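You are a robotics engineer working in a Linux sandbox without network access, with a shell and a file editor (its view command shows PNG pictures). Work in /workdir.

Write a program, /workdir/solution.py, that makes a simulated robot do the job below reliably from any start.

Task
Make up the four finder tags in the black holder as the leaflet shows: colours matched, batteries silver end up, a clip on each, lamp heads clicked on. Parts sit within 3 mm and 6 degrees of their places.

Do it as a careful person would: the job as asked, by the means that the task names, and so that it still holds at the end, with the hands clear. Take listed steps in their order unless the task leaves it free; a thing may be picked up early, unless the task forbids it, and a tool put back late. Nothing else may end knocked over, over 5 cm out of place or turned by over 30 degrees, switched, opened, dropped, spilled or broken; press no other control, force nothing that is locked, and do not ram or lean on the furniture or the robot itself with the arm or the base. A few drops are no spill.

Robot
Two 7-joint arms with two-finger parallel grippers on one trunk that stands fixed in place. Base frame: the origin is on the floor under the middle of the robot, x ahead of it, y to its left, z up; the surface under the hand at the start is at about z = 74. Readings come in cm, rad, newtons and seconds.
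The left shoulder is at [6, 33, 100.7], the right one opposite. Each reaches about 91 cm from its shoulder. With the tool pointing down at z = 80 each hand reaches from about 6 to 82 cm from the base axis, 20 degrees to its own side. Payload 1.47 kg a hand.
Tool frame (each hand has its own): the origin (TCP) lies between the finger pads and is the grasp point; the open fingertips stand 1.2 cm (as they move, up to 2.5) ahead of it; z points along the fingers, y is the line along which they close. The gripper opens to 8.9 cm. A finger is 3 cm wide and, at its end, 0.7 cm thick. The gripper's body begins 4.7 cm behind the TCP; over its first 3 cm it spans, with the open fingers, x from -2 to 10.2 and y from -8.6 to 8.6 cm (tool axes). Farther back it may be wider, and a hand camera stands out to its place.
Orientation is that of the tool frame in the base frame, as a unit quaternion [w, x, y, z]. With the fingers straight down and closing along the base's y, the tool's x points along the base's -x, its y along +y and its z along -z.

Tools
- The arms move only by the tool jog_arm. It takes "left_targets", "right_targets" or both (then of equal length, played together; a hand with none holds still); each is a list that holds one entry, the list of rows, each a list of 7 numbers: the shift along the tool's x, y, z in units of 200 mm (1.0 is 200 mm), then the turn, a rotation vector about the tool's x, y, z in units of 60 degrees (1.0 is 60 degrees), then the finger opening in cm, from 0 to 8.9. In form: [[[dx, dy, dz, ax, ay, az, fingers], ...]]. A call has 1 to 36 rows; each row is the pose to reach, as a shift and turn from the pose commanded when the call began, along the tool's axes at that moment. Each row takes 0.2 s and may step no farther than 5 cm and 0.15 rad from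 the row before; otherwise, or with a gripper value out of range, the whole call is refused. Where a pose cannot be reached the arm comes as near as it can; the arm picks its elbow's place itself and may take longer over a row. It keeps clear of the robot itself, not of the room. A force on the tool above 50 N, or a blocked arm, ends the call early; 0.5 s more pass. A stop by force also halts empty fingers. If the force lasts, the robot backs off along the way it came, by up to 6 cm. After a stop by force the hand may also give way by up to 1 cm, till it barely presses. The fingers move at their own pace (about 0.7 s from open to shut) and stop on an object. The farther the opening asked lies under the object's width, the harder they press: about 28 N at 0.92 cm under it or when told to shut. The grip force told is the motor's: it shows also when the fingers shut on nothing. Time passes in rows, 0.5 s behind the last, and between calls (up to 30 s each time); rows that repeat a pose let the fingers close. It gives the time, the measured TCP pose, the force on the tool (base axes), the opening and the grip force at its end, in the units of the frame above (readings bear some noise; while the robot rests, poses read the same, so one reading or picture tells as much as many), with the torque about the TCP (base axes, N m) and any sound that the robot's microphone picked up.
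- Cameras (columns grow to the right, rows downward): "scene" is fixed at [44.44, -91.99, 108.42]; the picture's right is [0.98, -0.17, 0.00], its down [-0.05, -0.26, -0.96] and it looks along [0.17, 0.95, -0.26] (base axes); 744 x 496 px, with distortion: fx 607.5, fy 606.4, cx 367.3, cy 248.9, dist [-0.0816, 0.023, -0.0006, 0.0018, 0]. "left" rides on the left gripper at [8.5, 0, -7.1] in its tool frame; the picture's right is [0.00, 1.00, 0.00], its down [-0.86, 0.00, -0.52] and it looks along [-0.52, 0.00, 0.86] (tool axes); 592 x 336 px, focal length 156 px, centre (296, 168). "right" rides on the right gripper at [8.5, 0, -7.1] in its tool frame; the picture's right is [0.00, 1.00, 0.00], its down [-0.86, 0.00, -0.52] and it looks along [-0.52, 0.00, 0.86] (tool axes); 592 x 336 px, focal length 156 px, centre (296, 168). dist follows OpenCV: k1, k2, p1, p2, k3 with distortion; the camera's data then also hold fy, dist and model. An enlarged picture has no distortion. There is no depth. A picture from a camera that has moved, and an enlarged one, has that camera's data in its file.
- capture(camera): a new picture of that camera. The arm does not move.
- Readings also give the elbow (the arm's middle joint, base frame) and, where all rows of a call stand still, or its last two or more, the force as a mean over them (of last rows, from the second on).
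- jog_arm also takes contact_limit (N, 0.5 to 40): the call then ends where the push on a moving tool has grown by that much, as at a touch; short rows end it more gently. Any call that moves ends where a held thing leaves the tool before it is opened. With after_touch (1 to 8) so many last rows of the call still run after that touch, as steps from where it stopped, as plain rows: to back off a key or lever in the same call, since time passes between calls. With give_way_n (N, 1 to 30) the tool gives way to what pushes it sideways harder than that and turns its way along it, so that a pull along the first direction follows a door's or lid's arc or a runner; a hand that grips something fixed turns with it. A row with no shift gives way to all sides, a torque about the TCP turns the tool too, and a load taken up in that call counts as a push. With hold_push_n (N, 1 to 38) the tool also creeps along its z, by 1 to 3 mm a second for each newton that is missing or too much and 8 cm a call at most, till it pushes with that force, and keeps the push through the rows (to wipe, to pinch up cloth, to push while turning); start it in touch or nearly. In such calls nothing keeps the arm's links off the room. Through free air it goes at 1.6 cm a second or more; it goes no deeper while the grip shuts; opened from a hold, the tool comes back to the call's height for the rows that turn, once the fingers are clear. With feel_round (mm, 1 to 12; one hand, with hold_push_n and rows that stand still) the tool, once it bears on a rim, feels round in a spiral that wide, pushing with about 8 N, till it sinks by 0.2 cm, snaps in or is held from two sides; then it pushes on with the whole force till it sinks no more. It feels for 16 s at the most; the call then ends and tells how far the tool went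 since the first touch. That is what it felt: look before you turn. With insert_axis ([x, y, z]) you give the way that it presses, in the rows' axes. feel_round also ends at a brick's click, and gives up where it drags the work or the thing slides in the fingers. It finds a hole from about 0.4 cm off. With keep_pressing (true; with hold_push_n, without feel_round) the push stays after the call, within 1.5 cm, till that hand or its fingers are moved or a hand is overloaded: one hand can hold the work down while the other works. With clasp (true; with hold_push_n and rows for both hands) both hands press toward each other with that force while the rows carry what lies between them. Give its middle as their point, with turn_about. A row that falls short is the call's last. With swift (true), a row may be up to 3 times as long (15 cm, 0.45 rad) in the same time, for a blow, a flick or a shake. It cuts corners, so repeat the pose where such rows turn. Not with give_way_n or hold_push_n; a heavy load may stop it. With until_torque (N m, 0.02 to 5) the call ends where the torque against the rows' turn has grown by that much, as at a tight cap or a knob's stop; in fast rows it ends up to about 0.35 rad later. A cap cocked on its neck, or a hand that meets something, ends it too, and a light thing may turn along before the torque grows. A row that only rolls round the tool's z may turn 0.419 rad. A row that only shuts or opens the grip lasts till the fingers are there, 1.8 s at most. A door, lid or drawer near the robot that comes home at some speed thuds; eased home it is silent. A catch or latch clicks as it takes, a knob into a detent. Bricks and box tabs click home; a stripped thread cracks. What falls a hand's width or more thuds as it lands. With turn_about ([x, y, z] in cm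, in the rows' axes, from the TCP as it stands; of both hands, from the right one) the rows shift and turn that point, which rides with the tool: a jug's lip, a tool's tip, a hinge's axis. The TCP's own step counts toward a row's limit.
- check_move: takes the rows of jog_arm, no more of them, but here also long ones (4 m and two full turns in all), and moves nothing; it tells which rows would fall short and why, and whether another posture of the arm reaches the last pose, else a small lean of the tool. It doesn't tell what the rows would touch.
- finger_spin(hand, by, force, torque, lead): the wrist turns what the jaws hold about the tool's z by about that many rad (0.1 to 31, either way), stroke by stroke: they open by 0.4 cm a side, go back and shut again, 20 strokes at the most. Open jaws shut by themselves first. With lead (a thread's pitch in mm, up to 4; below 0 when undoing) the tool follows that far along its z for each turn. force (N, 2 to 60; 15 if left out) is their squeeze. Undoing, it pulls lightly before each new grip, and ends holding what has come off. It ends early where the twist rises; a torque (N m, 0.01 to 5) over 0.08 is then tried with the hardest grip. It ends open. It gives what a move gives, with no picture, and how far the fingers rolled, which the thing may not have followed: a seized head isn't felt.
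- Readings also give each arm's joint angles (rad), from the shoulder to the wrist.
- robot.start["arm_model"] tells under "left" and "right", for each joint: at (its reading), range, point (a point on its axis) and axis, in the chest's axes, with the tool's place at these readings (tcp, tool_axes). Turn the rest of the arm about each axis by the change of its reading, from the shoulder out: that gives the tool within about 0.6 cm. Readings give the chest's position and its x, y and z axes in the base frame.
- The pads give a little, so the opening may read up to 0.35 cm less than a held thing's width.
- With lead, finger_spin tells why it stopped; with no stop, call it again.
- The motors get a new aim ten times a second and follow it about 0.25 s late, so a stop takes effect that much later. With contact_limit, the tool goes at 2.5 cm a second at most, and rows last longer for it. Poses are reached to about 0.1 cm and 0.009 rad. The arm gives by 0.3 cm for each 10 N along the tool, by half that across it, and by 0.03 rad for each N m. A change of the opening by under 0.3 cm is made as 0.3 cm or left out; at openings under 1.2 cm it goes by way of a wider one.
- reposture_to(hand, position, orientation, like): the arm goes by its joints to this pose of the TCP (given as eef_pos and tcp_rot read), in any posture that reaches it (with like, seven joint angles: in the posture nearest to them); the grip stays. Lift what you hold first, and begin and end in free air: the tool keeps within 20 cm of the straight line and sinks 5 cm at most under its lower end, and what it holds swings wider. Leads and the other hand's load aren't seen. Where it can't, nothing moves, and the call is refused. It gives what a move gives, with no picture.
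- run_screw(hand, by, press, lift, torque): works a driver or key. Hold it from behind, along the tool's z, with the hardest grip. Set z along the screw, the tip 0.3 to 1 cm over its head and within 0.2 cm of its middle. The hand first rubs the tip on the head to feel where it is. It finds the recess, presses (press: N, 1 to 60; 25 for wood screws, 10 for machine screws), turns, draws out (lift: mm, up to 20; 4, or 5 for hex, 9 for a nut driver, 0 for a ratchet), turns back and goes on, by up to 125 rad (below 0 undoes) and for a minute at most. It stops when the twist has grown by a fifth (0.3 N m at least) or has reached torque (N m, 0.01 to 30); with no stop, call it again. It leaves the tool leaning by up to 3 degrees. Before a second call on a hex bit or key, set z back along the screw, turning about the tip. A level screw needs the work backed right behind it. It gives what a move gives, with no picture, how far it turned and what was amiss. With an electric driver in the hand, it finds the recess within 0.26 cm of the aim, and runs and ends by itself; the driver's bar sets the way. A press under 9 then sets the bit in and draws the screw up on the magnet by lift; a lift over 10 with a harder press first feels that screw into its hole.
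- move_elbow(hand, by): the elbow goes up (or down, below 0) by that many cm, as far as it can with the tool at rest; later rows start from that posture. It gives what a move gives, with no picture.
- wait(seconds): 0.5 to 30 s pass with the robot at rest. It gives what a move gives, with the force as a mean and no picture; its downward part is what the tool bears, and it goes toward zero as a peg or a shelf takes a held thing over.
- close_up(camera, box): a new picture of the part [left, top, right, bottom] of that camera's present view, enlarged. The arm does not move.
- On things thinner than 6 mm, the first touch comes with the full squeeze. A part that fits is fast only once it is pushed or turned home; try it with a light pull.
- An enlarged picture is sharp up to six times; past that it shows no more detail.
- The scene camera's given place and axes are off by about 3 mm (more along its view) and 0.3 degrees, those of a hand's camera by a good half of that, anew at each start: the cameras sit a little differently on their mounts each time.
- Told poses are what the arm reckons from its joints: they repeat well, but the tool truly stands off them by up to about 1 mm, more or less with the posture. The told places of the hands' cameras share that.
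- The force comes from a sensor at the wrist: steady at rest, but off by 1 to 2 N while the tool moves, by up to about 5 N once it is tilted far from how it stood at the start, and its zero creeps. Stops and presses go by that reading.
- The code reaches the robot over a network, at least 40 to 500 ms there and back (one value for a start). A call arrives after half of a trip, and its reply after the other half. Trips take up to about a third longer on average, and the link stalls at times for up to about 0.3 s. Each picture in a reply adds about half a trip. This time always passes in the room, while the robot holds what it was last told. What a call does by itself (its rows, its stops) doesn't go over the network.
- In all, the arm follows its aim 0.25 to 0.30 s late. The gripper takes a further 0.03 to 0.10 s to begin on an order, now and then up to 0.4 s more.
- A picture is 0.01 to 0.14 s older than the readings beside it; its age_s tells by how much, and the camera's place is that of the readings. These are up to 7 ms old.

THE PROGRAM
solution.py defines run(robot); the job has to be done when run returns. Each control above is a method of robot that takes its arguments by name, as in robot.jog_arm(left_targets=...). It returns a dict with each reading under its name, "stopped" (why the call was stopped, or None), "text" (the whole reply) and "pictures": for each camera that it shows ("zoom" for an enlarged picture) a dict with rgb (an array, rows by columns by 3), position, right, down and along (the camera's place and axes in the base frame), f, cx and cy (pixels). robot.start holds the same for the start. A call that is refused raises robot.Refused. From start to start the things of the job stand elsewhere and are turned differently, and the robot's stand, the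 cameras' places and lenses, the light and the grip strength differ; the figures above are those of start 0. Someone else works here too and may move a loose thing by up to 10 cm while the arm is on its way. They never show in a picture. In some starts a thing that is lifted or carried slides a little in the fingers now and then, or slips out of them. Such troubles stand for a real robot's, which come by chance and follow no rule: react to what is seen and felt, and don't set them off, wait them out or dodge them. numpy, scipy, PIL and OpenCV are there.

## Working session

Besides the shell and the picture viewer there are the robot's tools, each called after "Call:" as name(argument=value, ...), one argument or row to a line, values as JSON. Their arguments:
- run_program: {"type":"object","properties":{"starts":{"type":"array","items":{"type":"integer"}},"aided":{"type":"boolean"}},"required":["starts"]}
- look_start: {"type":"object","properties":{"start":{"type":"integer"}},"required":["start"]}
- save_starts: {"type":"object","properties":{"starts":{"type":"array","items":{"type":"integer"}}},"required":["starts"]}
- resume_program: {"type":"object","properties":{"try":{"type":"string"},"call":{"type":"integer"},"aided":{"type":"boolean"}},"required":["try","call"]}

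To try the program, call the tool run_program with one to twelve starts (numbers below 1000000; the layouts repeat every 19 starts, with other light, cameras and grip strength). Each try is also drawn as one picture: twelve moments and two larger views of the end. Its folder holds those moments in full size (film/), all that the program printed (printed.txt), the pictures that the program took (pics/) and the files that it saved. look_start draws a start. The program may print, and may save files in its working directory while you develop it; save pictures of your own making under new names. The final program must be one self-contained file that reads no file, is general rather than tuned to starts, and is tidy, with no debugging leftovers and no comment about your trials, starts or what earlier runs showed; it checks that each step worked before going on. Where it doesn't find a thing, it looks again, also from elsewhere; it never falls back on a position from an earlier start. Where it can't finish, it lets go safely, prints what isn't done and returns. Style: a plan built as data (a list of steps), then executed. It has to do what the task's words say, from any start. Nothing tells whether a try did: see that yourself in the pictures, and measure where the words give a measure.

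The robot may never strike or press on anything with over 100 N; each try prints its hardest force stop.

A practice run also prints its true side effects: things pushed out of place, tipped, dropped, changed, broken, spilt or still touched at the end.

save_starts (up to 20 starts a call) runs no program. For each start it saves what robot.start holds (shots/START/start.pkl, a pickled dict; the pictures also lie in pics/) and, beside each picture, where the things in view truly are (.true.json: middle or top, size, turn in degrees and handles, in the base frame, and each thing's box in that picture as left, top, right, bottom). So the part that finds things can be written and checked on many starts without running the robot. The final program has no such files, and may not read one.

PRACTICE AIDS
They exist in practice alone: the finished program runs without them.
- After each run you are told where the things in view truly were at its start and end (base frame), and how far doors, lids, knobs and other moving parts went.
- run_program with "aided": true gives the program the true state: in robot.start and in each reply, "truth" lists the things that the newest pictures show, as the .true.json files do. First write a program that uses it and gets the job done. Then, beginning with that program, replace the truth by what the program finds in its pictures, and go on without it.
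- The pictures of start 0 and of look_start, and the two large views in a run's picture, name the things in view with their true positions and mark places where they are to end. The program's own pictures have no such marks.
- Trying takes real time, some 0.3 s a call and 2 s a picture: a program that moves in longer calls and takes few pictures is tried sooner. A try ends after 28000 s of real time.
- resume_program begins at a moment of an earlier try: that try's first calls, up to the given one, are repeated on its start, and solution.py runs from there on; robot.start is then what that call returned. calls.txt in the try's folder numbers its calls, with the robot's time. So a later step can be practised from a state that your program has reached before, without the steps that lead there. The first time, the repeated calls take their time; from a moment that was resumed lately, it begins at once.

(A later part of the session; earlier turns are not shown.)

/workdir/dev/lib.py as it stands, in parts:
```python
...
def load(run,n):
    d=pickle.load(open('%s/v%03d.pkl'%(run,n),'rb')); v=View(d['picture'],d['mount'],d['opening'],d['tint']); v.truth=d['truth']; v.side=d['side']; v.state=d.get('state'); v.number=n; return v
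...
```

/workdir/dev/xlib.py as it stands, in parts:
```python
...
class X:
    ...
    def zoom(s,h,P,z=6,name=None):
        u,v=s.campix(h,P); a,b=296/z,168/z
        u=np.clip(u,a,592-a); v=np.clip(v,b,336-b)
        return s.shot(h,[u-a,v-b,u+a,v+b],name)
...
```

Call:
run_program(
  starts=[184,196,197,198,199,200,201,202,203,204,205,206],
)

```text
start 184: the program ran to its end; ended at 1156 s after 527 calls; force stops 0; side effects: none; picture: runs/046_start184/film.png
truly, at the start (base frame, cm): tag barrel middle [46.8, 45.6, 77.2], turned -162.0 degrees; battery middle [51.1, 28.3, 76.7], turned -90.0 degrees; parcel clip middle [35.6, 24.0, 74.4], turned 35.0 degrees; tag barrel middle [64.0, 29.1, 77.2], turned -164.0 degrees; battery middle [51.1, 23.1, 76.7], turned -90.0 degrees; parcel clip middle [58.2, 27.3, 74.4], turned 61.0 degrees; tag barrel middle [54.1, 38.6, 77.2], turned 95.0 degrees; battery middle [51.1, 17.9, 76.7], turned -90.0 degrees; parcel clip middle [41.9, -0.1, 74.4], turned -7.0 degrees; tag barrel middle [42.9, 17.2, 77.2], turned -76.0 degrees; battery middle [51.1, 12.7, 76.7], turned -90.0 degrees; parcel clip middle [54.6, 6.4, 74.4], turned 170.0 degrees; lamp head middle [56.2, -10.4, 75.3], turned -136.0 degrees; lamp head middle [48.5, 5.5, 75.3], turned -173.0 degrees; lamp head middle [49.7, -19.8, 75.3], turned 160.0 degrees; lamp head middle [39.6, -12.2, 75.3], turned 160.0 degrees
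truly, at the end (base frame, cm): parcel clip middle [62.0, -3.2, 78.7], turned -91.0 degrees; tag barrel middle [62.1, 9.1, 77.8], turned -163.0 degrees; tag barrel middle [62.1, 2.9, 77.8], turned 95.0 degrees; parcel clip middle [62.0, 2.9, 78.7], turned -91.0 degrees; tag barrel middle [62.1, -3.2, 77.8], turned -75.0 degrees; lamp head middle [62.1, 2.9, 82.5], turned -154.0 degrees; lamp head middle [62.1, -3.2, 82.5], turned 149.0 degrees; tag leaflet middle [81.1, 8.3, 87.3], turned -79.0 degrees; steel roller middle [55.7, -40.0, 76.4], turned 0.0 degrees; green plug middle [42.7, 43.6, 74.5], turned -180.0 degrees
All four tags are made up.

start 196: the program ran to its end; ended at 1158 s after 501 calls; force stops 0; side effects: none; picture: runs/046_start196/film.png
truly, at the start (base frame, cm): tag barrel middle [31.9, 27.8, 77.2], turned 158.0 degrees; battery middle [46.1, 18.3, 76.7], turned -90.0 degrees; parcel clip middle [42.5, -4.5, 74.4], turned 100.0 degrees; tag barrel middle [51.1, 3.6, 77.2], turned 143.0 degrees; battery middle [46.1, 13.1, 76.7], turned -90.0 degrees; parcel clip middle [31.6, -11.9, 74.4], turned 15.0 degrees; tag barrel middle [51.1, 13.9, 77.2], turned -82.0 degrees; battery middle [46.1, 7.9, 76.7], turned -90.0 degrees; parcel clip middle [32.5, -20.8, 74.4], turned 118.0 degrees; tag barrel middle [32.9, 14.8, 77.2], turned -175.0 degrees; battery middle [46.1, 2.7, 76.7], turned -90.0 degrees; parcel clip middle [35.1, 5.4, 74.4], turned 58.0 degrees; lamp head middle [52.1, -5.2, 75.3], turned -96.0 degrees; lamp head middle [37.6, -7.6, 75.3], turned -106.0 degrees; lamp head middle [50.2, -18.5, 75.3], turned 65.0 degrees; lamp head middle [39.9, -18.0, 75.3], turned 87.0 degrees
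truly, at the end (base frame, cm): tag barrel middle [57.1, 5.3, 77.8], turned 158.0 degrees; parcel clip middle [57.0, 5.3, 78.7], turned -90.0 degrees; tag barrel middle [57.0, -0.9, 77.8], turned 143.0 degrees; parcel clip middle [57.0, -7.1, 78.7], turned -91.0 degrees; tag barrel middle [57.1, -7.1, 77.8], turned -82.0 degrees; parcel clip middle [57.0, -13.3, 78.7], turned -91.0 degrees; tag barrel middle [57.1, -13.3, 77.8], turned -176.0 degrees; parcel clip middle [56.9, -0.8, 78.7], turned -91.0 degrees; lamp head middle [57.1, 5.3, 82.5], turned 64.0 degrees; lamp head middle [57.0, -0.9, 82.6], turned -151.0 degrees; lamp head middle [57.1, -7.1, 82.6], turned -177.0 degrees; lamp head middle [57.1, -13.3, 82.6], turned -149.0 degrees; steel roller middle [50.7, -50.0, 76.4], turned 0.0 degrees; tag leaflet middle [74.7, -6.2, 87.3], turned -83.0 degrees; brake roller middle [56.5, -50.0, 76.4], turned 0.0 degrees; green plug middle [37.7, 33.6, 74.5], turned -180.0 degrees
All four tags are made up.

start 197: the program ran to its end; ended at 1062 s after 550 calls; force stops 0; side effects: none; picture: runs/046_start197/film.png
truly, at the start (base frame, cm): tag barrel middle [55.4, 16.6, 77.2], turned 89.0 degrees; battery middle [61.1, 28.3, 76.7], turned -90.0 degrees; parcel clip middle [79.8, -14.4, 74.4], turned -91.0 degrees; tag barrel middle [52.3, 22.6, 77.2], turned 73.0 degrees; battery middle [61.1, 23.1, 76.7], turned -90.0 degrees; parcel clip middle [54.5, -11.5, 74.4], turned -43.0 degrees; tag barrel middle [47.3, -11.9, 77.2], turned -54.0 degrees; battery middle [61.1, 17.9, 76.7], turned -90.0 degrees; parcel clip middle [47.8, 13.4, 74.4], turned 145.0 degrees; tag barrel middle [54.1, -6.1, 77.2], turned 119.0 degrees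; battery middle [61.1, 12.7, 76.7], turned -90.0 degrees; parcel clip middle [66.9, -2.3, 74.4], turned -14.0 degrees; lamp head middle [47.7, -21.2, 75.3], turned -166.0 degrees; lamp head middle [77.0, -19.6, 75.3], turned 10.0 degrees; lamp head middle [66.4, 4.5, 75.3], turned -82.0 degrees; lamp head middle [55.7, 1.3, 75.3], turned -116.0 degrees
truly, at the end (base frame, cm): tag barrel middle [72.1, 15.3, 77.8], turned 89.0 degrees; parcel clip middle [72.0, -3.3, 78.7], turned -90.0 degrees; tag barrel middle [72.1, 9.1, 77.8], turned 73.0 degrees; battery middle [72.1, 9.1, 79.6], turned -97.0 degrees; parcel clip middle [72.0, 2.9, 78.7], turned -89.0 degrees; tag barrel middle [72.2, 2.9, 77.8], turned -54.0 degrees; battery middle [72.2, 2.9, 79.6], turned -77.0 degrees; parcel clip middle [72.0, 9.0, 78.7], turned -91.0 degrees; tag barrel middle [72.1, -3.3, 77.8], turned 119.0 degrees; battery middle [72.1, -3.3, 79.6], turned -91.0 degrees; parcel clip middle [72.0, 15.3, 78.7], turned -89.0 degrees; lamp head middle [72.1, 15.3, 82.5], turned 118.0 degrees; lamp head middle [72.1, 9.1, 82.6], turned 175.0 degrees; lamp head middle [72.2, 2.9, 82.5], turned 154.0 degrees; lamp head middle [72.1, -3.3, 82.5], turned 91.0 degrees; tag leaflet middle [88.8, 13.1, 87.3], turned -93.0 degrees
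All four tags are made up.

start 198: the program ran to its end; ended at 1085 s after 522 calls; force stops 0; side effects: none; picture: runs/046_start198/film.png
truly, at the start (base frame, cm): tag barrel middle [65.5, 23.0, 77.2], turned -23.0 degrees; battery middle [51.1, 18.3, 76.7], turned -90.0 degrees; parcel clip middle [61.1, 16.3, 74.4], turned 153.0 degrees; tag barrel middle [48.8, -5.4, 77.2], turned 175.0 degrees; battery middle [51.1, 13.1, 76.7], turned -90.0 degrees; parcel clip middle [41.7, -20.8, 74.4], turned 136.0 degrees; tag barrel middle [56.2, 8.7, 77.2], turned -77.0 degrees; battery middle [51.1, 7.9, 76.7], turned -90.0 degrees; parcel clip middle [41.6, 2.7, 74.4], turned 177.0 degrees; tag barrel middle [40.7, 12.0, 77.2], turned -153.0 degrees; battery middle [51.1, 2.7, 76.7], turned -90.0 degrees; parcel clip middle [51.8, -32.2, 74.4], turned -40.0 degrees; lamp head middle [57.5, -16.0, 75.3], turned 49.0 degrees; lamp head middle [58.3, -32.6, 75.3], turned 98.0 degrees; lamp head middle [42.9, -30.6, 75.3], turned 129.0 degrees; lamp head middle [64.2, -29.6, 75.3], turned -53.0 degrees
truly, at the end (base frame, cm): tag barrel middle [62.1, 5.3, 77.8], turned -24.0 degrees; parcel clip middle [62.0, 5.3, 78.7], turned -89.0 degrees; tag barrel middle [62.1, -0.9, 77.8], turned 174.0 degrees; parcel clip middle [62.0, -7.2, 78.7], turned -89.0 degrees; tag barrel middle [62.1, -7.1, 77.8], turned -77.0 degrees; parcel clip middle [61.9, -0.8, 78.7], turned -89.0 degrees; tag barrel middle [62.1, -13.2, 77.8], turned 173.0 degrees; parcel clip middle [62.0, -13.2, 78.7], turned -89.0 degrees; lamp head middle [62.1, 5.3, 82.5], turned -115.0 degrees; lamp head middle [62.1, -0.8, 82.5], turned 150.0 degrees; lamp head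 middle [62.1, -7.1, 82.6], turned -73.0 degrees; lamp head middle [62.1, -13.2, 82.5], turned -116.0 degrees; white plug middle [38.6, 43.0, 74.5], turned -180.0 degrees; yellow plug middle [46.8, 47.7, 74.6], turned -180.0 degrees; green plug middle [42.7, 33.6, 74.5], turned -180.0 degrees; red plug middle [55.0, 46.8, 74.6], turned -180.0 degrees
All four tags are made up.

start 199: the program ran to its end; ended at 1153 s after 544 calls; force stops 0; side effects: none; picture: runs/046_start199/film.png
truly, at the start (base frame, cm): tag barrel middle [49.7, 4.5, 77.2], turned 86.0 degrees; battery middle [51.1, 23.3, 76.7], turned -90.0 degrees; parcel clip middle [56.2, 13.4, 74.4], turned 102.0 degrees; tag barrel middle [67.8, 18.0, 77.2], turned -160.0 degrees; battery middle [51.1, 18.1, 76.7], turned -90.0 degrees; parcel clip middle [57.8, -11.1, 74.4], turned 24.0 degrees; tag barrel middle [43.9, -9.8, 77.2], turned -88.0 degrees; battery middle [51.1, 12.9, 76.7], turned -90.0 degrees; parcel clip middle [39.6, -1.9, 74.4], turned -46.0 degrees; tag barrel middle [54.8, 32.3, 77.2], turned -29.0 degrees; battery middle [51.1, 7.7, 76.7], turned -90.0 degrees; parcel clip middle [59.0, 8.1, 75.8], turned -42.0 degrees; lamp head middle [42.6, -16.4, 75.3], turned -163.0 degrees; lamp head middle [62.2, -20.2, 75.3], turned -121.0 degrees; lamp head middle [42.9, 11.2, 75.3], turned -158.0 degrees; lamp head middle [55.1, 0.4, 75.3], turned -100.0 degrees
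truly, at the end (base frame, cm): tag barrel middle [62.1, 10.2, 77.8], turned -154.0 degrees; parcel clip middle [62.0, -8.3, 78.7], turned -90.0 degrees; tag barrel middle [62.1, 4.1, 77.8], turned -162.0 degrees; parcel clip middle [62.0, -2.1, 78.7], turned -91.0 degrees; tag barrel middle [62.1, -2.1, 77.8], turned -87.0 degrees; parcel clip middle [61.9, 4.1, 78.7], turned -89.0 degrees; tag barrel middle [62.1, -8.3, 77.8], turned -30.0 degrees; parcel clip middle [62.0, 10.3, 78.7], turned -90.0 degrees; lamp head middle [62.1, 10.2, 82.6], turned -151.0 degrees; lamp head middle [62.1, 4.1, 82.5], turned 165.0 degrees; lamp head middle [62.1, -2.1, 82.5], turned -150.0 degrees; lamp head middle [62.1, -8.3, 82.5], turned -176.0 degrees; steel roller middle [55.7, -45.0, 76.4], turned 0.0 degrees; green plug middle [42.7, 38.6, 74.5], turned 180.0 degrees
All four tags are made up.

start 200: the program ran to its end; ended at 1123 s after 513 calls; force stops 0; side effects: none; picture: runs/046_start200/film.png
truly, at the start (base frame, cm): tag barrel middle [42.7, 25.4, 77.2], turned -136.0 degrees; battery middle [51.1, 18.3, 76.7], turned -90.0 degrees; parcel clip middle [59.7, -16.2, 75.2], turned -63.0 degrees; tag barrel middle [39.8, 6.6, 77.2], turned 121.0 degrees; battery middle [51.1, 13.1, 76.7], turned -90.0 degrees; parcel clip middle [40.0, -11.7, 74.4], turned -26.0 degrees; tag barrel middle [58.1, 19.4, 77.2], turned 155.0 degrees; battery middle [51.1, 7.9, 76.7], turned -90.0 degrees; parcel clip middle [41.7, -18.2, 74.4], turned 60.0 degrees; tag barrel middle [47.1, 11.4, 77.2], turned 132.0 degrees; battery middle [51.1, 2.7, 76.7], turned -90.0 degrees; parcel clip middle [61.3, -28.0, 74.4], turned 82.0 degrees; lamp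 head middle [42.6, -4.1, 75.3], turned 49.0 degrees; lamp head middle [49.9, -5.6, 75.3], turned -46.0 degrees; lamp head middle [34.7, -3.4, 75.3], turned -143.0 degrees; lamp head middle [68.7, -25.1, 75.3], turned -135.0 degrees
truly, at the end (base frame, cm): tag barrel middle [62.1, 5.3, 77.8], turned -136.0 degrees; parcel clip middle [62.0, -13.3, 78.7], turned -89.0 degrees; tag barrel middle [62.1, -0.9, 77.8], turned 121.0 degrees; battery middle [62.1, -0.9, 79.6], turned -97.0 degrees; parcel clip middle [62.0, 5.3, 78.7], turned -91.0 degrees; tag barrel middle [62.1, -7.1, 77.8], turned 154.0 degrees; parcel clip middle [62.0, -0.9, 78.7], turned -91.0 degrees; tag barrel middle [62.1, -13.3, 77.8], turned 132.0 degrees; parcel clip middle [62.0, -7.1, 78.7], turned -90.0 degrees; lamp head middle [62.1, 5.3, 82.5], turned -140.0 degrees; lamp head middle [62.1, -0.9, 82.5], turned -149.0 degrees; lamp head middle [62.1, -7.0, 82.6], turned -150.0 degrees; lamp head middle [62.1, -13.3, 82.5], turned 165.0 degrees; white plug middle [38.6, 43.0, 74.5], turned -180.0 degrees; yellow plug middle [46.8, 47.7, 74.6], turned -180.0 degrees; tag leaflet middle [77.3, 6.0, 87.3], turned -78.0 degrees
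the red lamp head has been moved; trying again
All four tags are made up.

start 201: the program ran to its end; ended at 1243 s after 551 calls; force stops 0; side effects: none; picture: runs/046_start201/film.png
truly, at the start (base frame, cm): tag barrel middle [39.1, 19.5, 77.2], turned -77.0 degrees; battery middle [46.1, 18.3, 76.7], turned -90.0 degrees; parcel clip middle [53.9, -11.8, 75.8], turned -73.0 degrees; tag barrel middle [31.9, -5.8, 77.2], turned -112.0 degrees; battery middle [46.1, 13.1, 76.7], turned -90.0 degrees; parcel clip middle [35.8, -21.4, 74.4], turned 46.0 degrees; tag barrel middle [43.7, 25.1, 77.2], turned -95.0 degrees; battery middle [46.1, 7.9, 76.7], turned -90.0 degrees; parcel clip middle [51.3, 7.4, 74.4], turned -175.0 degrees; tag barrel middle [34.3, 0.6, 77.2], turned 15.0 degrees; battery middle [46.1, 2.7, 76.7], turned -90.0 degrees; parcel clip middle [63.1, -29.9, 74.4], turned -69.0 degrees; lamp head middle [46.2, -31.0, 75.3], turned 65.0 degrees; lamp head middle [41.3, 5.8, 75.3], turned 137.0 degrees; lamp head middle [49.6, -24.4, 75.3], turned -90.0 degrees; lamp head middle [46.1, -4.5, 75.3], turned 170.0 degrees
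truly, at the end (base frame, cm): tag barrel middle [57.1, 5.3, 77.8], turned -77.0 degrees; battery middle [57.1, 5.4, 79.6], turned -100.0 degrees; parcel clip middle [57.0, 5.3, 78.7], turned -90.0 degrees; tag barrel middle [57.1, -0.9, 77.8], turned -113.0 degrees; parcel clip middle [57.0, -7.1, 78.7], turned -90.0 degrees; tag barrel middle [57.1, -7.1, 77.8], turned -94.0 degrees; battery middle [57.1, -7.1, 79.6], turned -65.0 degrees; parcel clip middle [57.0, -13.3, 78.7], turned -88.0 degrees; tag barrel middle [57.1, -13.3, 77.8], turned 15.0 degrees; parcel clip middle [57.0, -0.8, 78.7], turned -89.0 degrees; lamp head middle [57.1, 5.3, 82.5], turned 136.0 degrees; lamp head middle [57.1, -0.8, 82.5], turned 102.0 degrees; lamp head middle [57.1, -7.1, 82.5], turned 139.0 degrees; lamp head middle [57.1, -13.3, 82.5], turned -149.0 degrees; white plug middle [33.6, 43.0, 74.5], turned -180.0 degrees; yellow plug middle [41.8, 47.7, 74.6], turned -180.0 degrees
All four tags are made up.

start 202: the program ran to its end; ended at 909 s after 476 calls; force stops 0; side effects: none; picture: runs/046_start202/film.png
truly, at the start (base frame, cm): tag barrel middle [42.1, 25.8, 77.2], turned 83.0 degrees; battery middle [46.1, 13.3, 76.7], turned -90.0 degrees; parcel clip middle [49.8, -9.5, 74.4], turned -109.0 degrees; tag barrel middle [41.5, -5.3, 77.2], turned -7.0 degrees; battery middle [46.1, 8.1, 76.7], turned -90.0 degrees; parcel clip middle [39.2, -33.8, 74.4], turned -88.0 degrees; tag barrel middle [50.3, -14.7, 77.2], turned 122.0 degrees; battery middle [46.1, 2.9, 76.7], turned -90.0 degrees; parcel clip middle [51.7, -28.0, 74.4], turned 143.0 degrees; tag barrel middle [41.7, 20.3, 77.2], turned 59.0 degrees; battery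 middle [46.1, -2.3, 76.7], turned -90.0 degrees; parcel clip middle [58.2, -29.6, 74.4], turned -5.0 degrees; lamp head middle [34.3, -19.6, 75.3], turned -129.0 degrees; lamp head middle [33.6, -25.9, 75.3], turned 93.0 degrees; lamp head middle [34.0, 0.7, 75.3], turned -40.0 degrees; lamp head middle [39.7, -13.5, 75.3], turned 154.0 degrees
truly, at the end (base frame, cm): tag barrel middle [57.1, 0.3, 77.8], turned 89.0 degrees; parcel clip middle [57.0, 0.3, 78.7], turned -89.0 degrees; tag barrel middle [57.1, -5.9, 77.8], turned -7.0 degrees; parcel clip middle [57.0, -18.2, 78.7], turned -91.0 degrees; tag barrel middle [57.1, -12.1, 77.8], turned 123.0 degrees; parcel clip middle [57.0, -12.1, 78.7], turned -89.0 degrees; tag barrel middle [57.1, -18.3, 77.8], turned 74.0 degrees; battery middle [57.1, -18.3, 79.6], turned -97.0 degrees; parcel clip middle [57.0, -5.9, 78.7], turned -89.0 degrees; lamp head middle [57.1, 0.3, 82.5], turned -148.0 degrees; lamp head middle [57.1, -5.9, 82.5], turned -134.0 degrees; lamp head middle [57.1, -12.1, 82.5], turned -150.0 degrees; lamp head middle [57.1, -18.3, 82.5], turned -165.0 degrees; white plug middle [33.6, 38.0, 74.5], turned -180.0 degrees; yellow plug middle [41.8, 42.7, 74.6], turned -180.0 degrees; red plug middle [50.0, 41.8, 74.6], turned -180.0 degrees
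All four tags are made up.

start 203: the program ran to its end; ended at 1066 s after 542 calls; force stops 0; side effects: none; picture: runs/046_start203/film.png
truly, at the start (base frame, cm): tag barrel middle [46.8, 45.6, 77.2], turned -162.0 degrees; battery middle [51.1, 28.3, 76.7], turned -90.0 degrees; parcel clip middle [35.6, 24.0, 74.4], turned 35.0 degrees; tag barrel middle [64.0, 29.0, 77.2], turned -164.0 degrees; battery middle [51.1, 23.1, 76.7], turned -90.0 degrees; parcel clip middle [58.2, 27.2, 74.4], turned 61.0 degrees; tag barrel middle [54.1, 38.6, 77.2], turned 95.0 degrees; battery middle [51.1, 17.9, 76.7], turned -90.0 degrees; parcel clip middle [41.9, -0.1, 74.4], turned -7.0 degrees; tag barrel middle [42.9, 17.2, 77.2], turned -76.0 degrees; battery middle [51.1, 12.7, 76.7], turned -90.0 degrees; parcel clip middle [54.6, 6.4, 74.4], turned 170.0 degrees; lamp head middle [56.2, -10.5, 75.3], turned -136.0 degrees; lamp head middle [48.5, 5.5, 75.3], turned -173.0 degrees; lamp head middle [49.7, -19.8, 75.3], turned 160.0 degrees; lamp head middle [39.6, -12.2, 75.3], turned 160.0 degrees
truly, at the end (base frame, cm): tag barrel middle [62.1, 15.3, 77.8], turned -162.0 degrees; parcel clip middle [62.0, -3.3, 78.7], turned -91.0 degrees; tag barrel middle [62.1, 9.1, 77.8], turned -163.0 degrees; parcel clip middle [62.0, 9.1, 78.7], turned -91.0 degrees; tag barrel middle [62.1, 2.8, 77.8], turned 96.0 degrees; parcel clip middle [62.0, 2.8, 78.7], turned -89.0 degrees; tag barrel middle [62.1, -3.3, 77.8], turned -76.0 degrees; parcel clip middle [61.9, 15.3, 78.7], turned -90.0 degrees; lamp head middle [62.1, 15.3, 82.5], turned 62.0 degrees; lamp head middle [62.1, 9.1, 82.5], turned -119.0 degrees; lamp head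 middle [62.1, 2.8, 82.6], turned -177.0 degrees; lamp head middle [62.1, -3.3, 82.5], turned 149.0 degrees; tag leaflet middle [81.1, 8.3, 87.3], turned -79.0 degrees; steel roller middle [55.7, -40.0, 76.4], turned 0.0 degrees; green plug middle [42.7, 43.6, 74.5], turned 180.0 degrees
the yellow lamp head has been moved; trying again
All four tags are made up.

start 204: the program ran to its end; ended at 995 s after 498 calls; force stops 0; side effects: none; picture: runs/046_start204/film.png
truly, at the start (base frame, cm): tag barrel middle [37.0, -5.4, 77.2], turned 113.0 degrees; battery middle [46.1, 8.3, 76.7], turned -90.0 degrees; parcel clip middle [40.1, -32.2, 74.4], turned -106.0 degrees; tag barrel middle [52.0, 13.0, 77.2], turned 6.0 degrees; battery middle [46.1, 3.1, 76.7], turned -90.0 degrees; parcel clip middle [56.6, 5.2, 74.4], turned 56.0 degrees; tag barrel middle [46.3, 16.3, 77.2], turned -117.0 degrees; battery middle [46.1, -2.1, 76.7], turned -90.0 degrees; parcel clip middle [42.6, -13.6, 74.4], turned 18.0 degrees; tag barrel middle [37.3, 4.1, 77.2], turned -171.0 degrees; battery middle [46.1, -7.3, 76.7], turned -90.0 degrees; parcel clip middle [31.9, -37.7, 74.4], turned 10.0 degrees; lamp head middle [49.8, -7.1, 75.3], turned 79.0 degrees; lamp head middle [36.2, -15.3, 75.3], turned -32.0 degrees; lamp head middle [37.6, -26.8, 75.3], turned -173.0 degrees; lamp head middle [49.2, -14.3, 75.3], turned -72.0 degrees
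truly, at the end (base frame, cm): tag barrel middle [57.1, -4.7, 77.8], turned 113.0 degrees; parcel clip middle [57.0, -17.1, 78.7], turned -90.0 degrees; tag barrel middle [57.1, -10.9, 77.8], turned 6.0 degrees; parcel clip middle [57.0, -4.7, 78.7], turned -91.0 degrees; tag barrel middle [57.1, -17.1, 77.8], turned -113.0 degrees; parcel clip middle [57.0, -10.9, 78.7], turned -89.0 degrees; tag barrel middle [57.1, -23.3, 77.8], turned -170.0 degrees; battery middle [57.1, -23.3, 79.6], turned -94.0 degrees; parcel clip middle [57.0, -23.3, 78.7], turned -89.0 degrees; lamp head middle [57.1, -4.7, 82.5], turned 12.0 degrees; lamp head middle [57.1, -10.9, 82.5], turned 135.0 degrees; lamp head middle [57.1, -17.1, 82.6], turned -165.0 degrees; lamp head middle [57.1, -23.3, 82.5], turned -179.0 degrees; tag leaflet middle [77.2, -3.4, 87.3], turned -101.0 degrees; white plug middle [33.6, 33.0, 74.5], turned -180.0 degrees; yellow plug middle [41.8, 37.7, 74.6], turned -180.0 degrees
All four tags are made up.

start 205: the program ran to its end; ended at 1086 s after 489 calls; force stops 0; side effects: none; picture: runs/046_start205/film.png
truly, at the start (base frame, cm): tag barrel middle [40.8, -8.2, 77.2], turned 69.0 degrees; battery middle [46.1, 8.3, 76.7], turned -90.0 degrees; parcel clip middle [32.8, -28.1, 74.4], turned 147.0 degrees; tag barrel middle [38.8, 11.0, 77.2], turned 180.0 degrees; battery middle [46.1, 3.1, 76.7], turned -90.0 degrees; parcel clip middle [54.3, -33.8, 74.4], turned -109.0 degrees; tag barrel middle [45.2, 18.7, 77.2], turned -167.0 degrees; battery middle [46.1, -2.1, 76.7], turned -90.0 degrees; parcel clip middle [39.7, -40.7, 74.4], turned 3.0 degrees; tag barrel middle [65.0, 11.1, 77.2], turned -40.0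 degrees; battery middle [46.1, -7.3, 76.7], turned -90.0 degrees; parcel clip middle [34.5, -21.2, 74.4], turned 75.0 degrees; lamp head middle [32.6, -34.4, 75.3], turned 8.0 degrees; lamp head middle [51.5, -17.0, 75.3], turned -17.0 degrees; lamp head middle [34.5, -13.3, 75.3], turned 175.0 degrees; lamp head middle [42.3, -15.3, 75.3], turned -91.0 degrees
truly, at the end (base frame, cm): tag barrel middle [57.1, -4.7, 77.8], turned 68.0 degrees; parcel clip middle [57.0, -17.2, 78.7], turned -88.0 degrees; tag barrel middle [57.1, -10.8, 77.8], turned 179.0 degrees; battery middle [57.1, -10.9, 79.6], turned -79.0 degrees; parcel clip middle [57.0, -10.8, 78.7], turned -91.0 degrees; tag barrel middle [57.1, -17.1, 77.8], turned 163.0 degrees; parcel clip middle [57.0, -23.2, 78.7], turned -90.0 degrees; tag barrel middle [57.1, -23.3, 77.8], turned -85.0 degrees; parcel clip middle [57.0, -4.7, 78.7], turned -91.0 degrees; lamp head middle [57.1, -4.7, 82.6], turned 119.0 degrees; lamp head middle [57.2, -10.8, 82.6], turned 48.0 degrees; lamp head middle [57.2, -17.2, 82.6], turned -164.0 degrees; lamp head middle [57.1, -23.3, 82.5], turned 179.0 degrees; tag leaflet middle [80.9, -16.3, 87.3], turned -108.0 degrees; white plug middle [33.6, 33.0, 74.5], turned -180.0 degrees; yellow plug middle [41.8, 37.7, 74.6], turned -180.0 degrees
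the yellow lamp head has been moved; trying again
All four tags are made up.

start 206: the program ran to its end; ended at 1018 s after 522 calls; force stops 0; side effects: none; picture: runs/046_start206/film.png
truly, at the start (base frame, cm): tag barrel middle [38.5, 14.0, 77.2], turned 71.0 degrees; battery middle [46.1, 23.3, 76.7], turned -90.0 degrees; parcel clip middle [42.5, 19.4, 74.4], turned 3.0 degrees; tag barrel middle [54.3, 25.5, 77.2], turned 119.0 degrees; battery middle [46.1, 18.1, 76.7], turned -90.0 degrees; parcel clip middle [39.1, -16.7, 74.4], turned -60.0 degrees; tag barrel middle [49.1, 10.4, 77.2], turned -80.0 degrees; battery middle [46.1, 12.9, 76.7], turned -90.0 degrees; parcel clip middle [36.1, -7.8, 74.4], turned -61.0 degrees; tag barrel middle [49.6, 3.3, 77.2], turned -10.0 degrees; battery middle [46.1, 7.7, 76.7], turned -90.0 degrees; parcel clip middle [32.0, -23.5, 74.4], turned -83.0 degrees; lamp head middle [50.8, 18.3, 75.3], turned 29.0 degrees; lamp head middle [61.1, -22.2, 75.3], turned -60.0 degrees; lamp head middle [55.0, -18.4, 75.3], turned 103.0 degrees; lamp head middle [40.0, 3.7, 75.3], turned -100.0 degrees
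truly, at the end (base frame, cm): tag barrel middle [57.1, 10.3, 77.8], turned 73.0 degrees; parcel clip middle [57.0, -8.3, 78.7], turned -91.0 degrees; tag barrel middle [57.1, 4.1, 77.8], turned 119.0 degrees; parcel clip middle [57.0, 4.1, 78.7], turned -91.0 degrees; tag barrel middle [57.1, -2.1, 77.8], turned -80.0 degrees; parcel clip middle [57.0, 10.3, 78.7], turned -88.0 degrees; tag barrel middle [57.1, -8.3, 77.8], turned -8.0 degrees; parcel clip middle [57.0, -2.1, 78.7], turned -88.0 degrees; lamp head middle [57.1, 10.3, 82.5], turned 75.0 degrees; lamp head middle [57.1, 4.1, 82.5], turned 165.0 degrees; lamp head middle [57.1, -2.1, 82.5], turned -89.0 degrees; lamp head middle [57.1, -8.3, 82.5], turned 95.0 degrees; steel roller middle [50.7, -45.0, 76.4], turned 0.0 degrees; tag leaflet middle [73.6, 6.9, 87.3], turned -88.0 degrees; brake roller middle [56.5, -45.0, 76.4], turned 0.0 degrees; green plug middle [37.7, 38.6, 74.5], turned -180.0 degrees
the blue lamp head has been moved; trying again
All four tags are made up.
```

```bash
cd /workdir; cat > /tmp/a.py <<'E'
import glob,json,cv2,numpy as np
from PIL import Image
H={184:(62.1,15.3),196:(57.1,5.3),197:(72.1,15.3),198:(62.1,5.3),199:(62.1,10.3),200:(62.1,5.3),201:(57.1,5.3),202:(57.1,.3),203:(62.1,15.3),204:(57.1,-4.7),205:(57.1,-4.7),206:(57.1,10.3)}
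rows=[]
for s,(x,y0) in H.items():
    P=[(f,json.load(open(f))) for f in sorted(glob.glob('runs/046_start%d/pics/*zoom.json'%s))]
    row=[]
    for stage in (0,1):
      for k in range(4):
        p=np.array([x,y0-6.2*k,80.3]); c=[]
        for f,d in P:
            l=np.array([d['right'],d['down'],d['along']])@(p-d['position']); uv=l[:2]/l[2]*d['f']+(d['cx'],d['cy'])
            e=np.array(d['position'])-p
            if l[2]>0 and abs(uv[0]-296)<40 and abs(uv[1]-168)<90 and abs(e[1])<1.5 and e[0]<-8 and 17<np.linalg.norm(e)<22: c.append((f,uv,d['f']/l[2]))
        if not c: row.append(np.zeros((190,130,3),np.uint8)); continue
        n=[int(f.split('/')[-1].split('_')[0]) for f,_,_ in c]
        early=[a for a,m in zip(c,n) if m<n[-1]-25]
        f,uv,sc=c[-1] if stage else (early or c)[-1]
        im=np.array(Image.open(f[:-4]+'png').convert('RGB')); z=sc/18
        M=np.array([[z,0,uv[0]-65*z],[0,z,uv[1]-80*z]]); im=cv2.warpAffine(im,M,(130,190),flags=cv2.INTER_AREA|cv2.WARP_INVERSE_MAP)
        if k==0 and not stage: cv2.putText(im,str(s),(2,14),0,.5,(0,255,255),2)
        row.append(im)
    rows.append(np.hstack(row))
im=np.hstack([np.vstack(rows[:6]),np.full((190*6,12,3),255,np.uint8),np.vstack(rows[6:])])
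Image.fromarray(im).resize((1674,912),Image.LANCZOS).save('tmp/show.png')
E
python /tmp/a.py; cmp solution.py tmp/solution_046.py && cmp solution.py runs/046_start206/solution.py && echo same; grep -c 'DEV\|note(\|pickle\|open(' solution.py
```

```text
same
0
```

View /workdir/tmp/show.png

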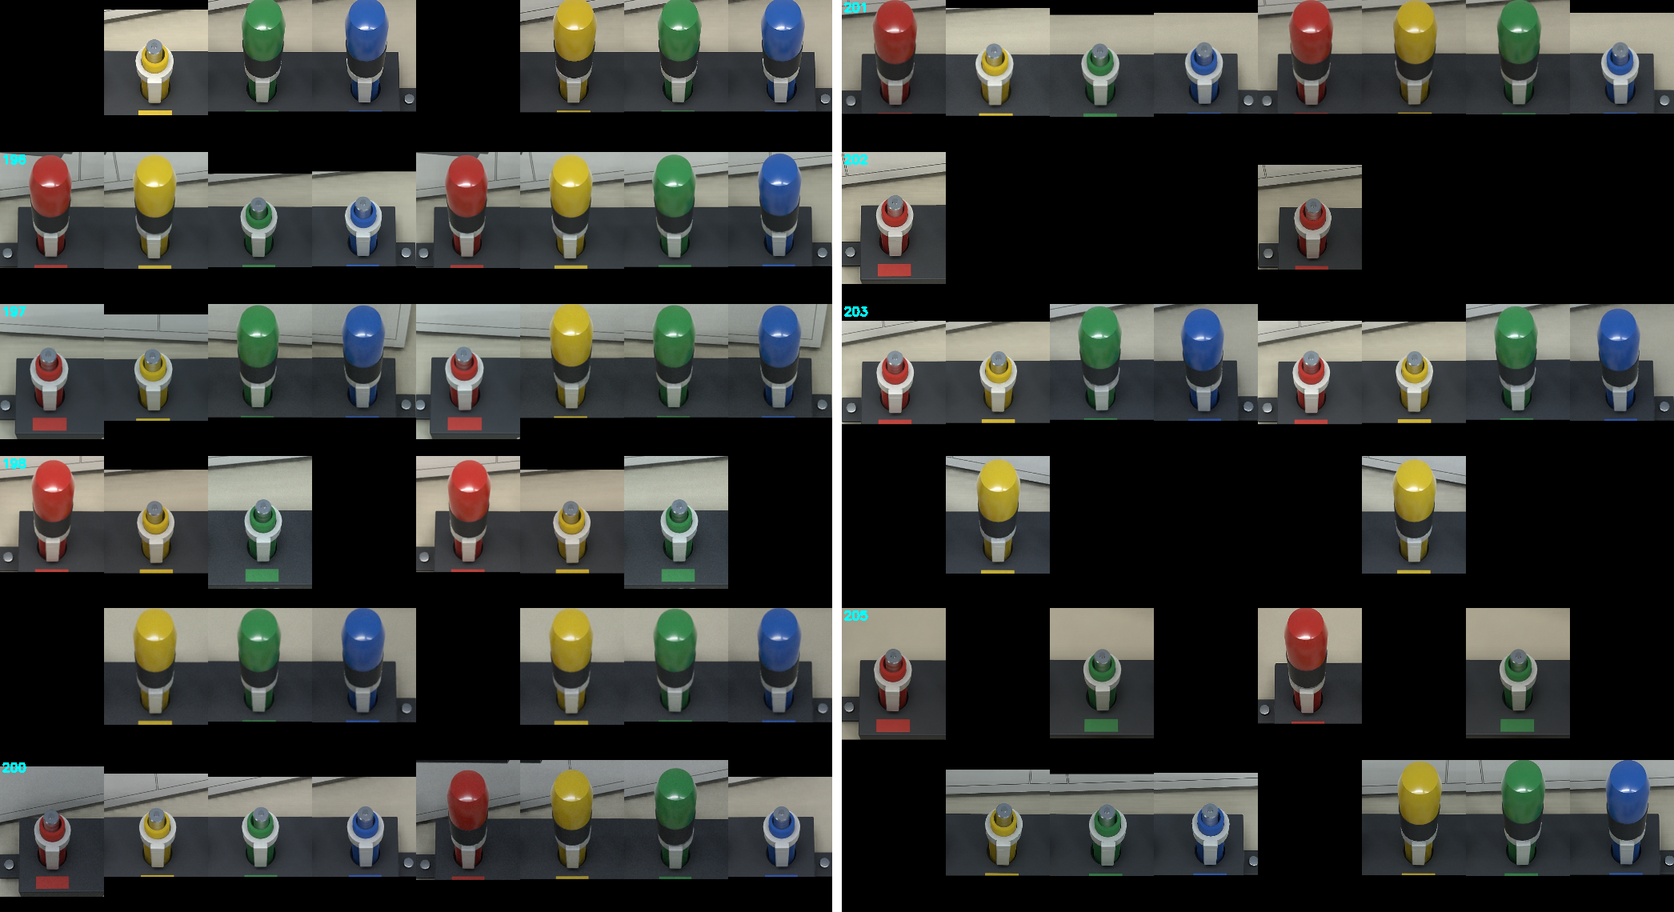

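```bash
cd /workdir && cmp solution.py tmp/solution_046.py && echo same && cat dev/sheet2.py && ls -d */ && ls -d */046* 2>/dev/null | head -20
```

```text
same
import sys,glob,json,cv2,numpy as np
from PIL import Image
run,a,b=sys.argv[1],int(sys.argv[2]),int(sys.argv[3]); cols=int(sys.argv[4]) if len(sys.argv)>4 else 4; step=int(sys.argv[5]) if len(sys.argv)>5 else 1
fs=[f for f in sorted(glob.glob('runs/%s/pics/*.png'%run)) if a<=int(f.split('/')[-1].split('_')[0])<=b][::step]
w=1280//cols; h=w*336//592; ims=[]
for f in fs:
    im=cv2.resize(np.array(Image.open(f).convert('RGB')),(w,h),interpolation=cv2.INTER_AREA); cv2.putText(im,f.split('/')[-1][:-4],(3,13),0,.45,(0,255,255),1); ims.append(im)
while len(ims)%cols: ims.append(ims[0]*0)
Image.fromarray(np.vstack([np.hstack(ims[i:i+cols]) for i in range(0,len(ims),cols)])).save('tmp/show.png'); print(len(fs))
dev/
pics/
runs/
shots/
src/
start0/
tmp/
runs/046_start184
runs/046_start196
runs/046_start197
runs/046_start198
runs/046_start199
runs/046_start200
runs/046_start201
runs/046_start202
runs/046_start203
runs/046_start204
runs/046_start205
runs/046_start206
```

```bash
cd /workdir && ls runs/046_start184 runs/046_start184/film && ls runs/046_start184/pics | tail -20 && cat runs/046_start184/printed.txt | tail -20; for s in 202 204 205 199 206; do ls runs/046_start$s/pics | tail -8 | tr '\n' ' '; echo; done
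```

```text
runs/046_start184:
calls.txt
film
film.png
pics
printed.txt
solution.py

runs/046_start184/film:
00_0s.png
01_38s.png
02_93s.png
03_142s.png
04_204s.png
05_293s.png
06_366s.png
07_504s.png
08_699s.png
09_918s.png
10_1027s.png
11_1156s.png
543_zoom.json
543_zoom.png
545_zoom.json
545_zoom.png
546_zoom.json
546_zoom.png
549_zoom.json
549_zoom.png
559_zoom.json
559_zoom.png
567_zoom.json
567_zoom.png
571_zoom.json
571_zoom.png
574_zoom.json
574_zoom.png
576_zoom.json
576_zoom.png
578_zoom.json
578_zoom.png
All four tags are made up.
515_zoom.json 515_zoom.png 518_zoom.json 518_zoom.png 520_zoom.json 520_zoom.png 522_zoom.json 522_zoom.png 
540_zoom.json 540_zoom.png 542_zoom.json 542_zoom.png 544_zoom.json 544_zoom.png 546_zoom.json 546_zoom.png 
530_zoom.json 530_zoom.png 532_zoom.json 532_zoom.png 534_zoom.json 534_zoom.png 536_zoom.json 536_zoom.png 
584_zoom.json 584_zoom.png 586_zoom.json 586_zoom.png 588_zoom.json 588_zoom.png 590_zoom.json 590_zoom.png 
561_zoom.json 561_zoom.png 563_zoom.json 563_zoom.png 567_zoom.json 567_zoom.png 569_zoom.json 569_zoom.png 
```

```bash
cd /workdir && python - <<'E'
import glob,cv2,numpy as np
from PIL import Image
rows=[]
for s in [184,199,202,204,205,206]:
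    fs=sorted(glob.glob(f'runs/046_start{s}/pics/*zoom.png'))[-4:]
    ims=[]
    for f in fs:
        im=cv2.resize(np.array(Image.open(f).convert('RGB')),(400,240),interpolation=cv2.INTER_AREA)
        cv2.putText(im,f"{s} {f.split('/')[-1][:3]}",(3,13),0,.45,(0,255,255),1); ims.append(im)
    rows.append(np.hstack(ims))
Image.fromarray(np.vstack(rows)).save('tmp/show.png')
E
```

```text
(no output)
```

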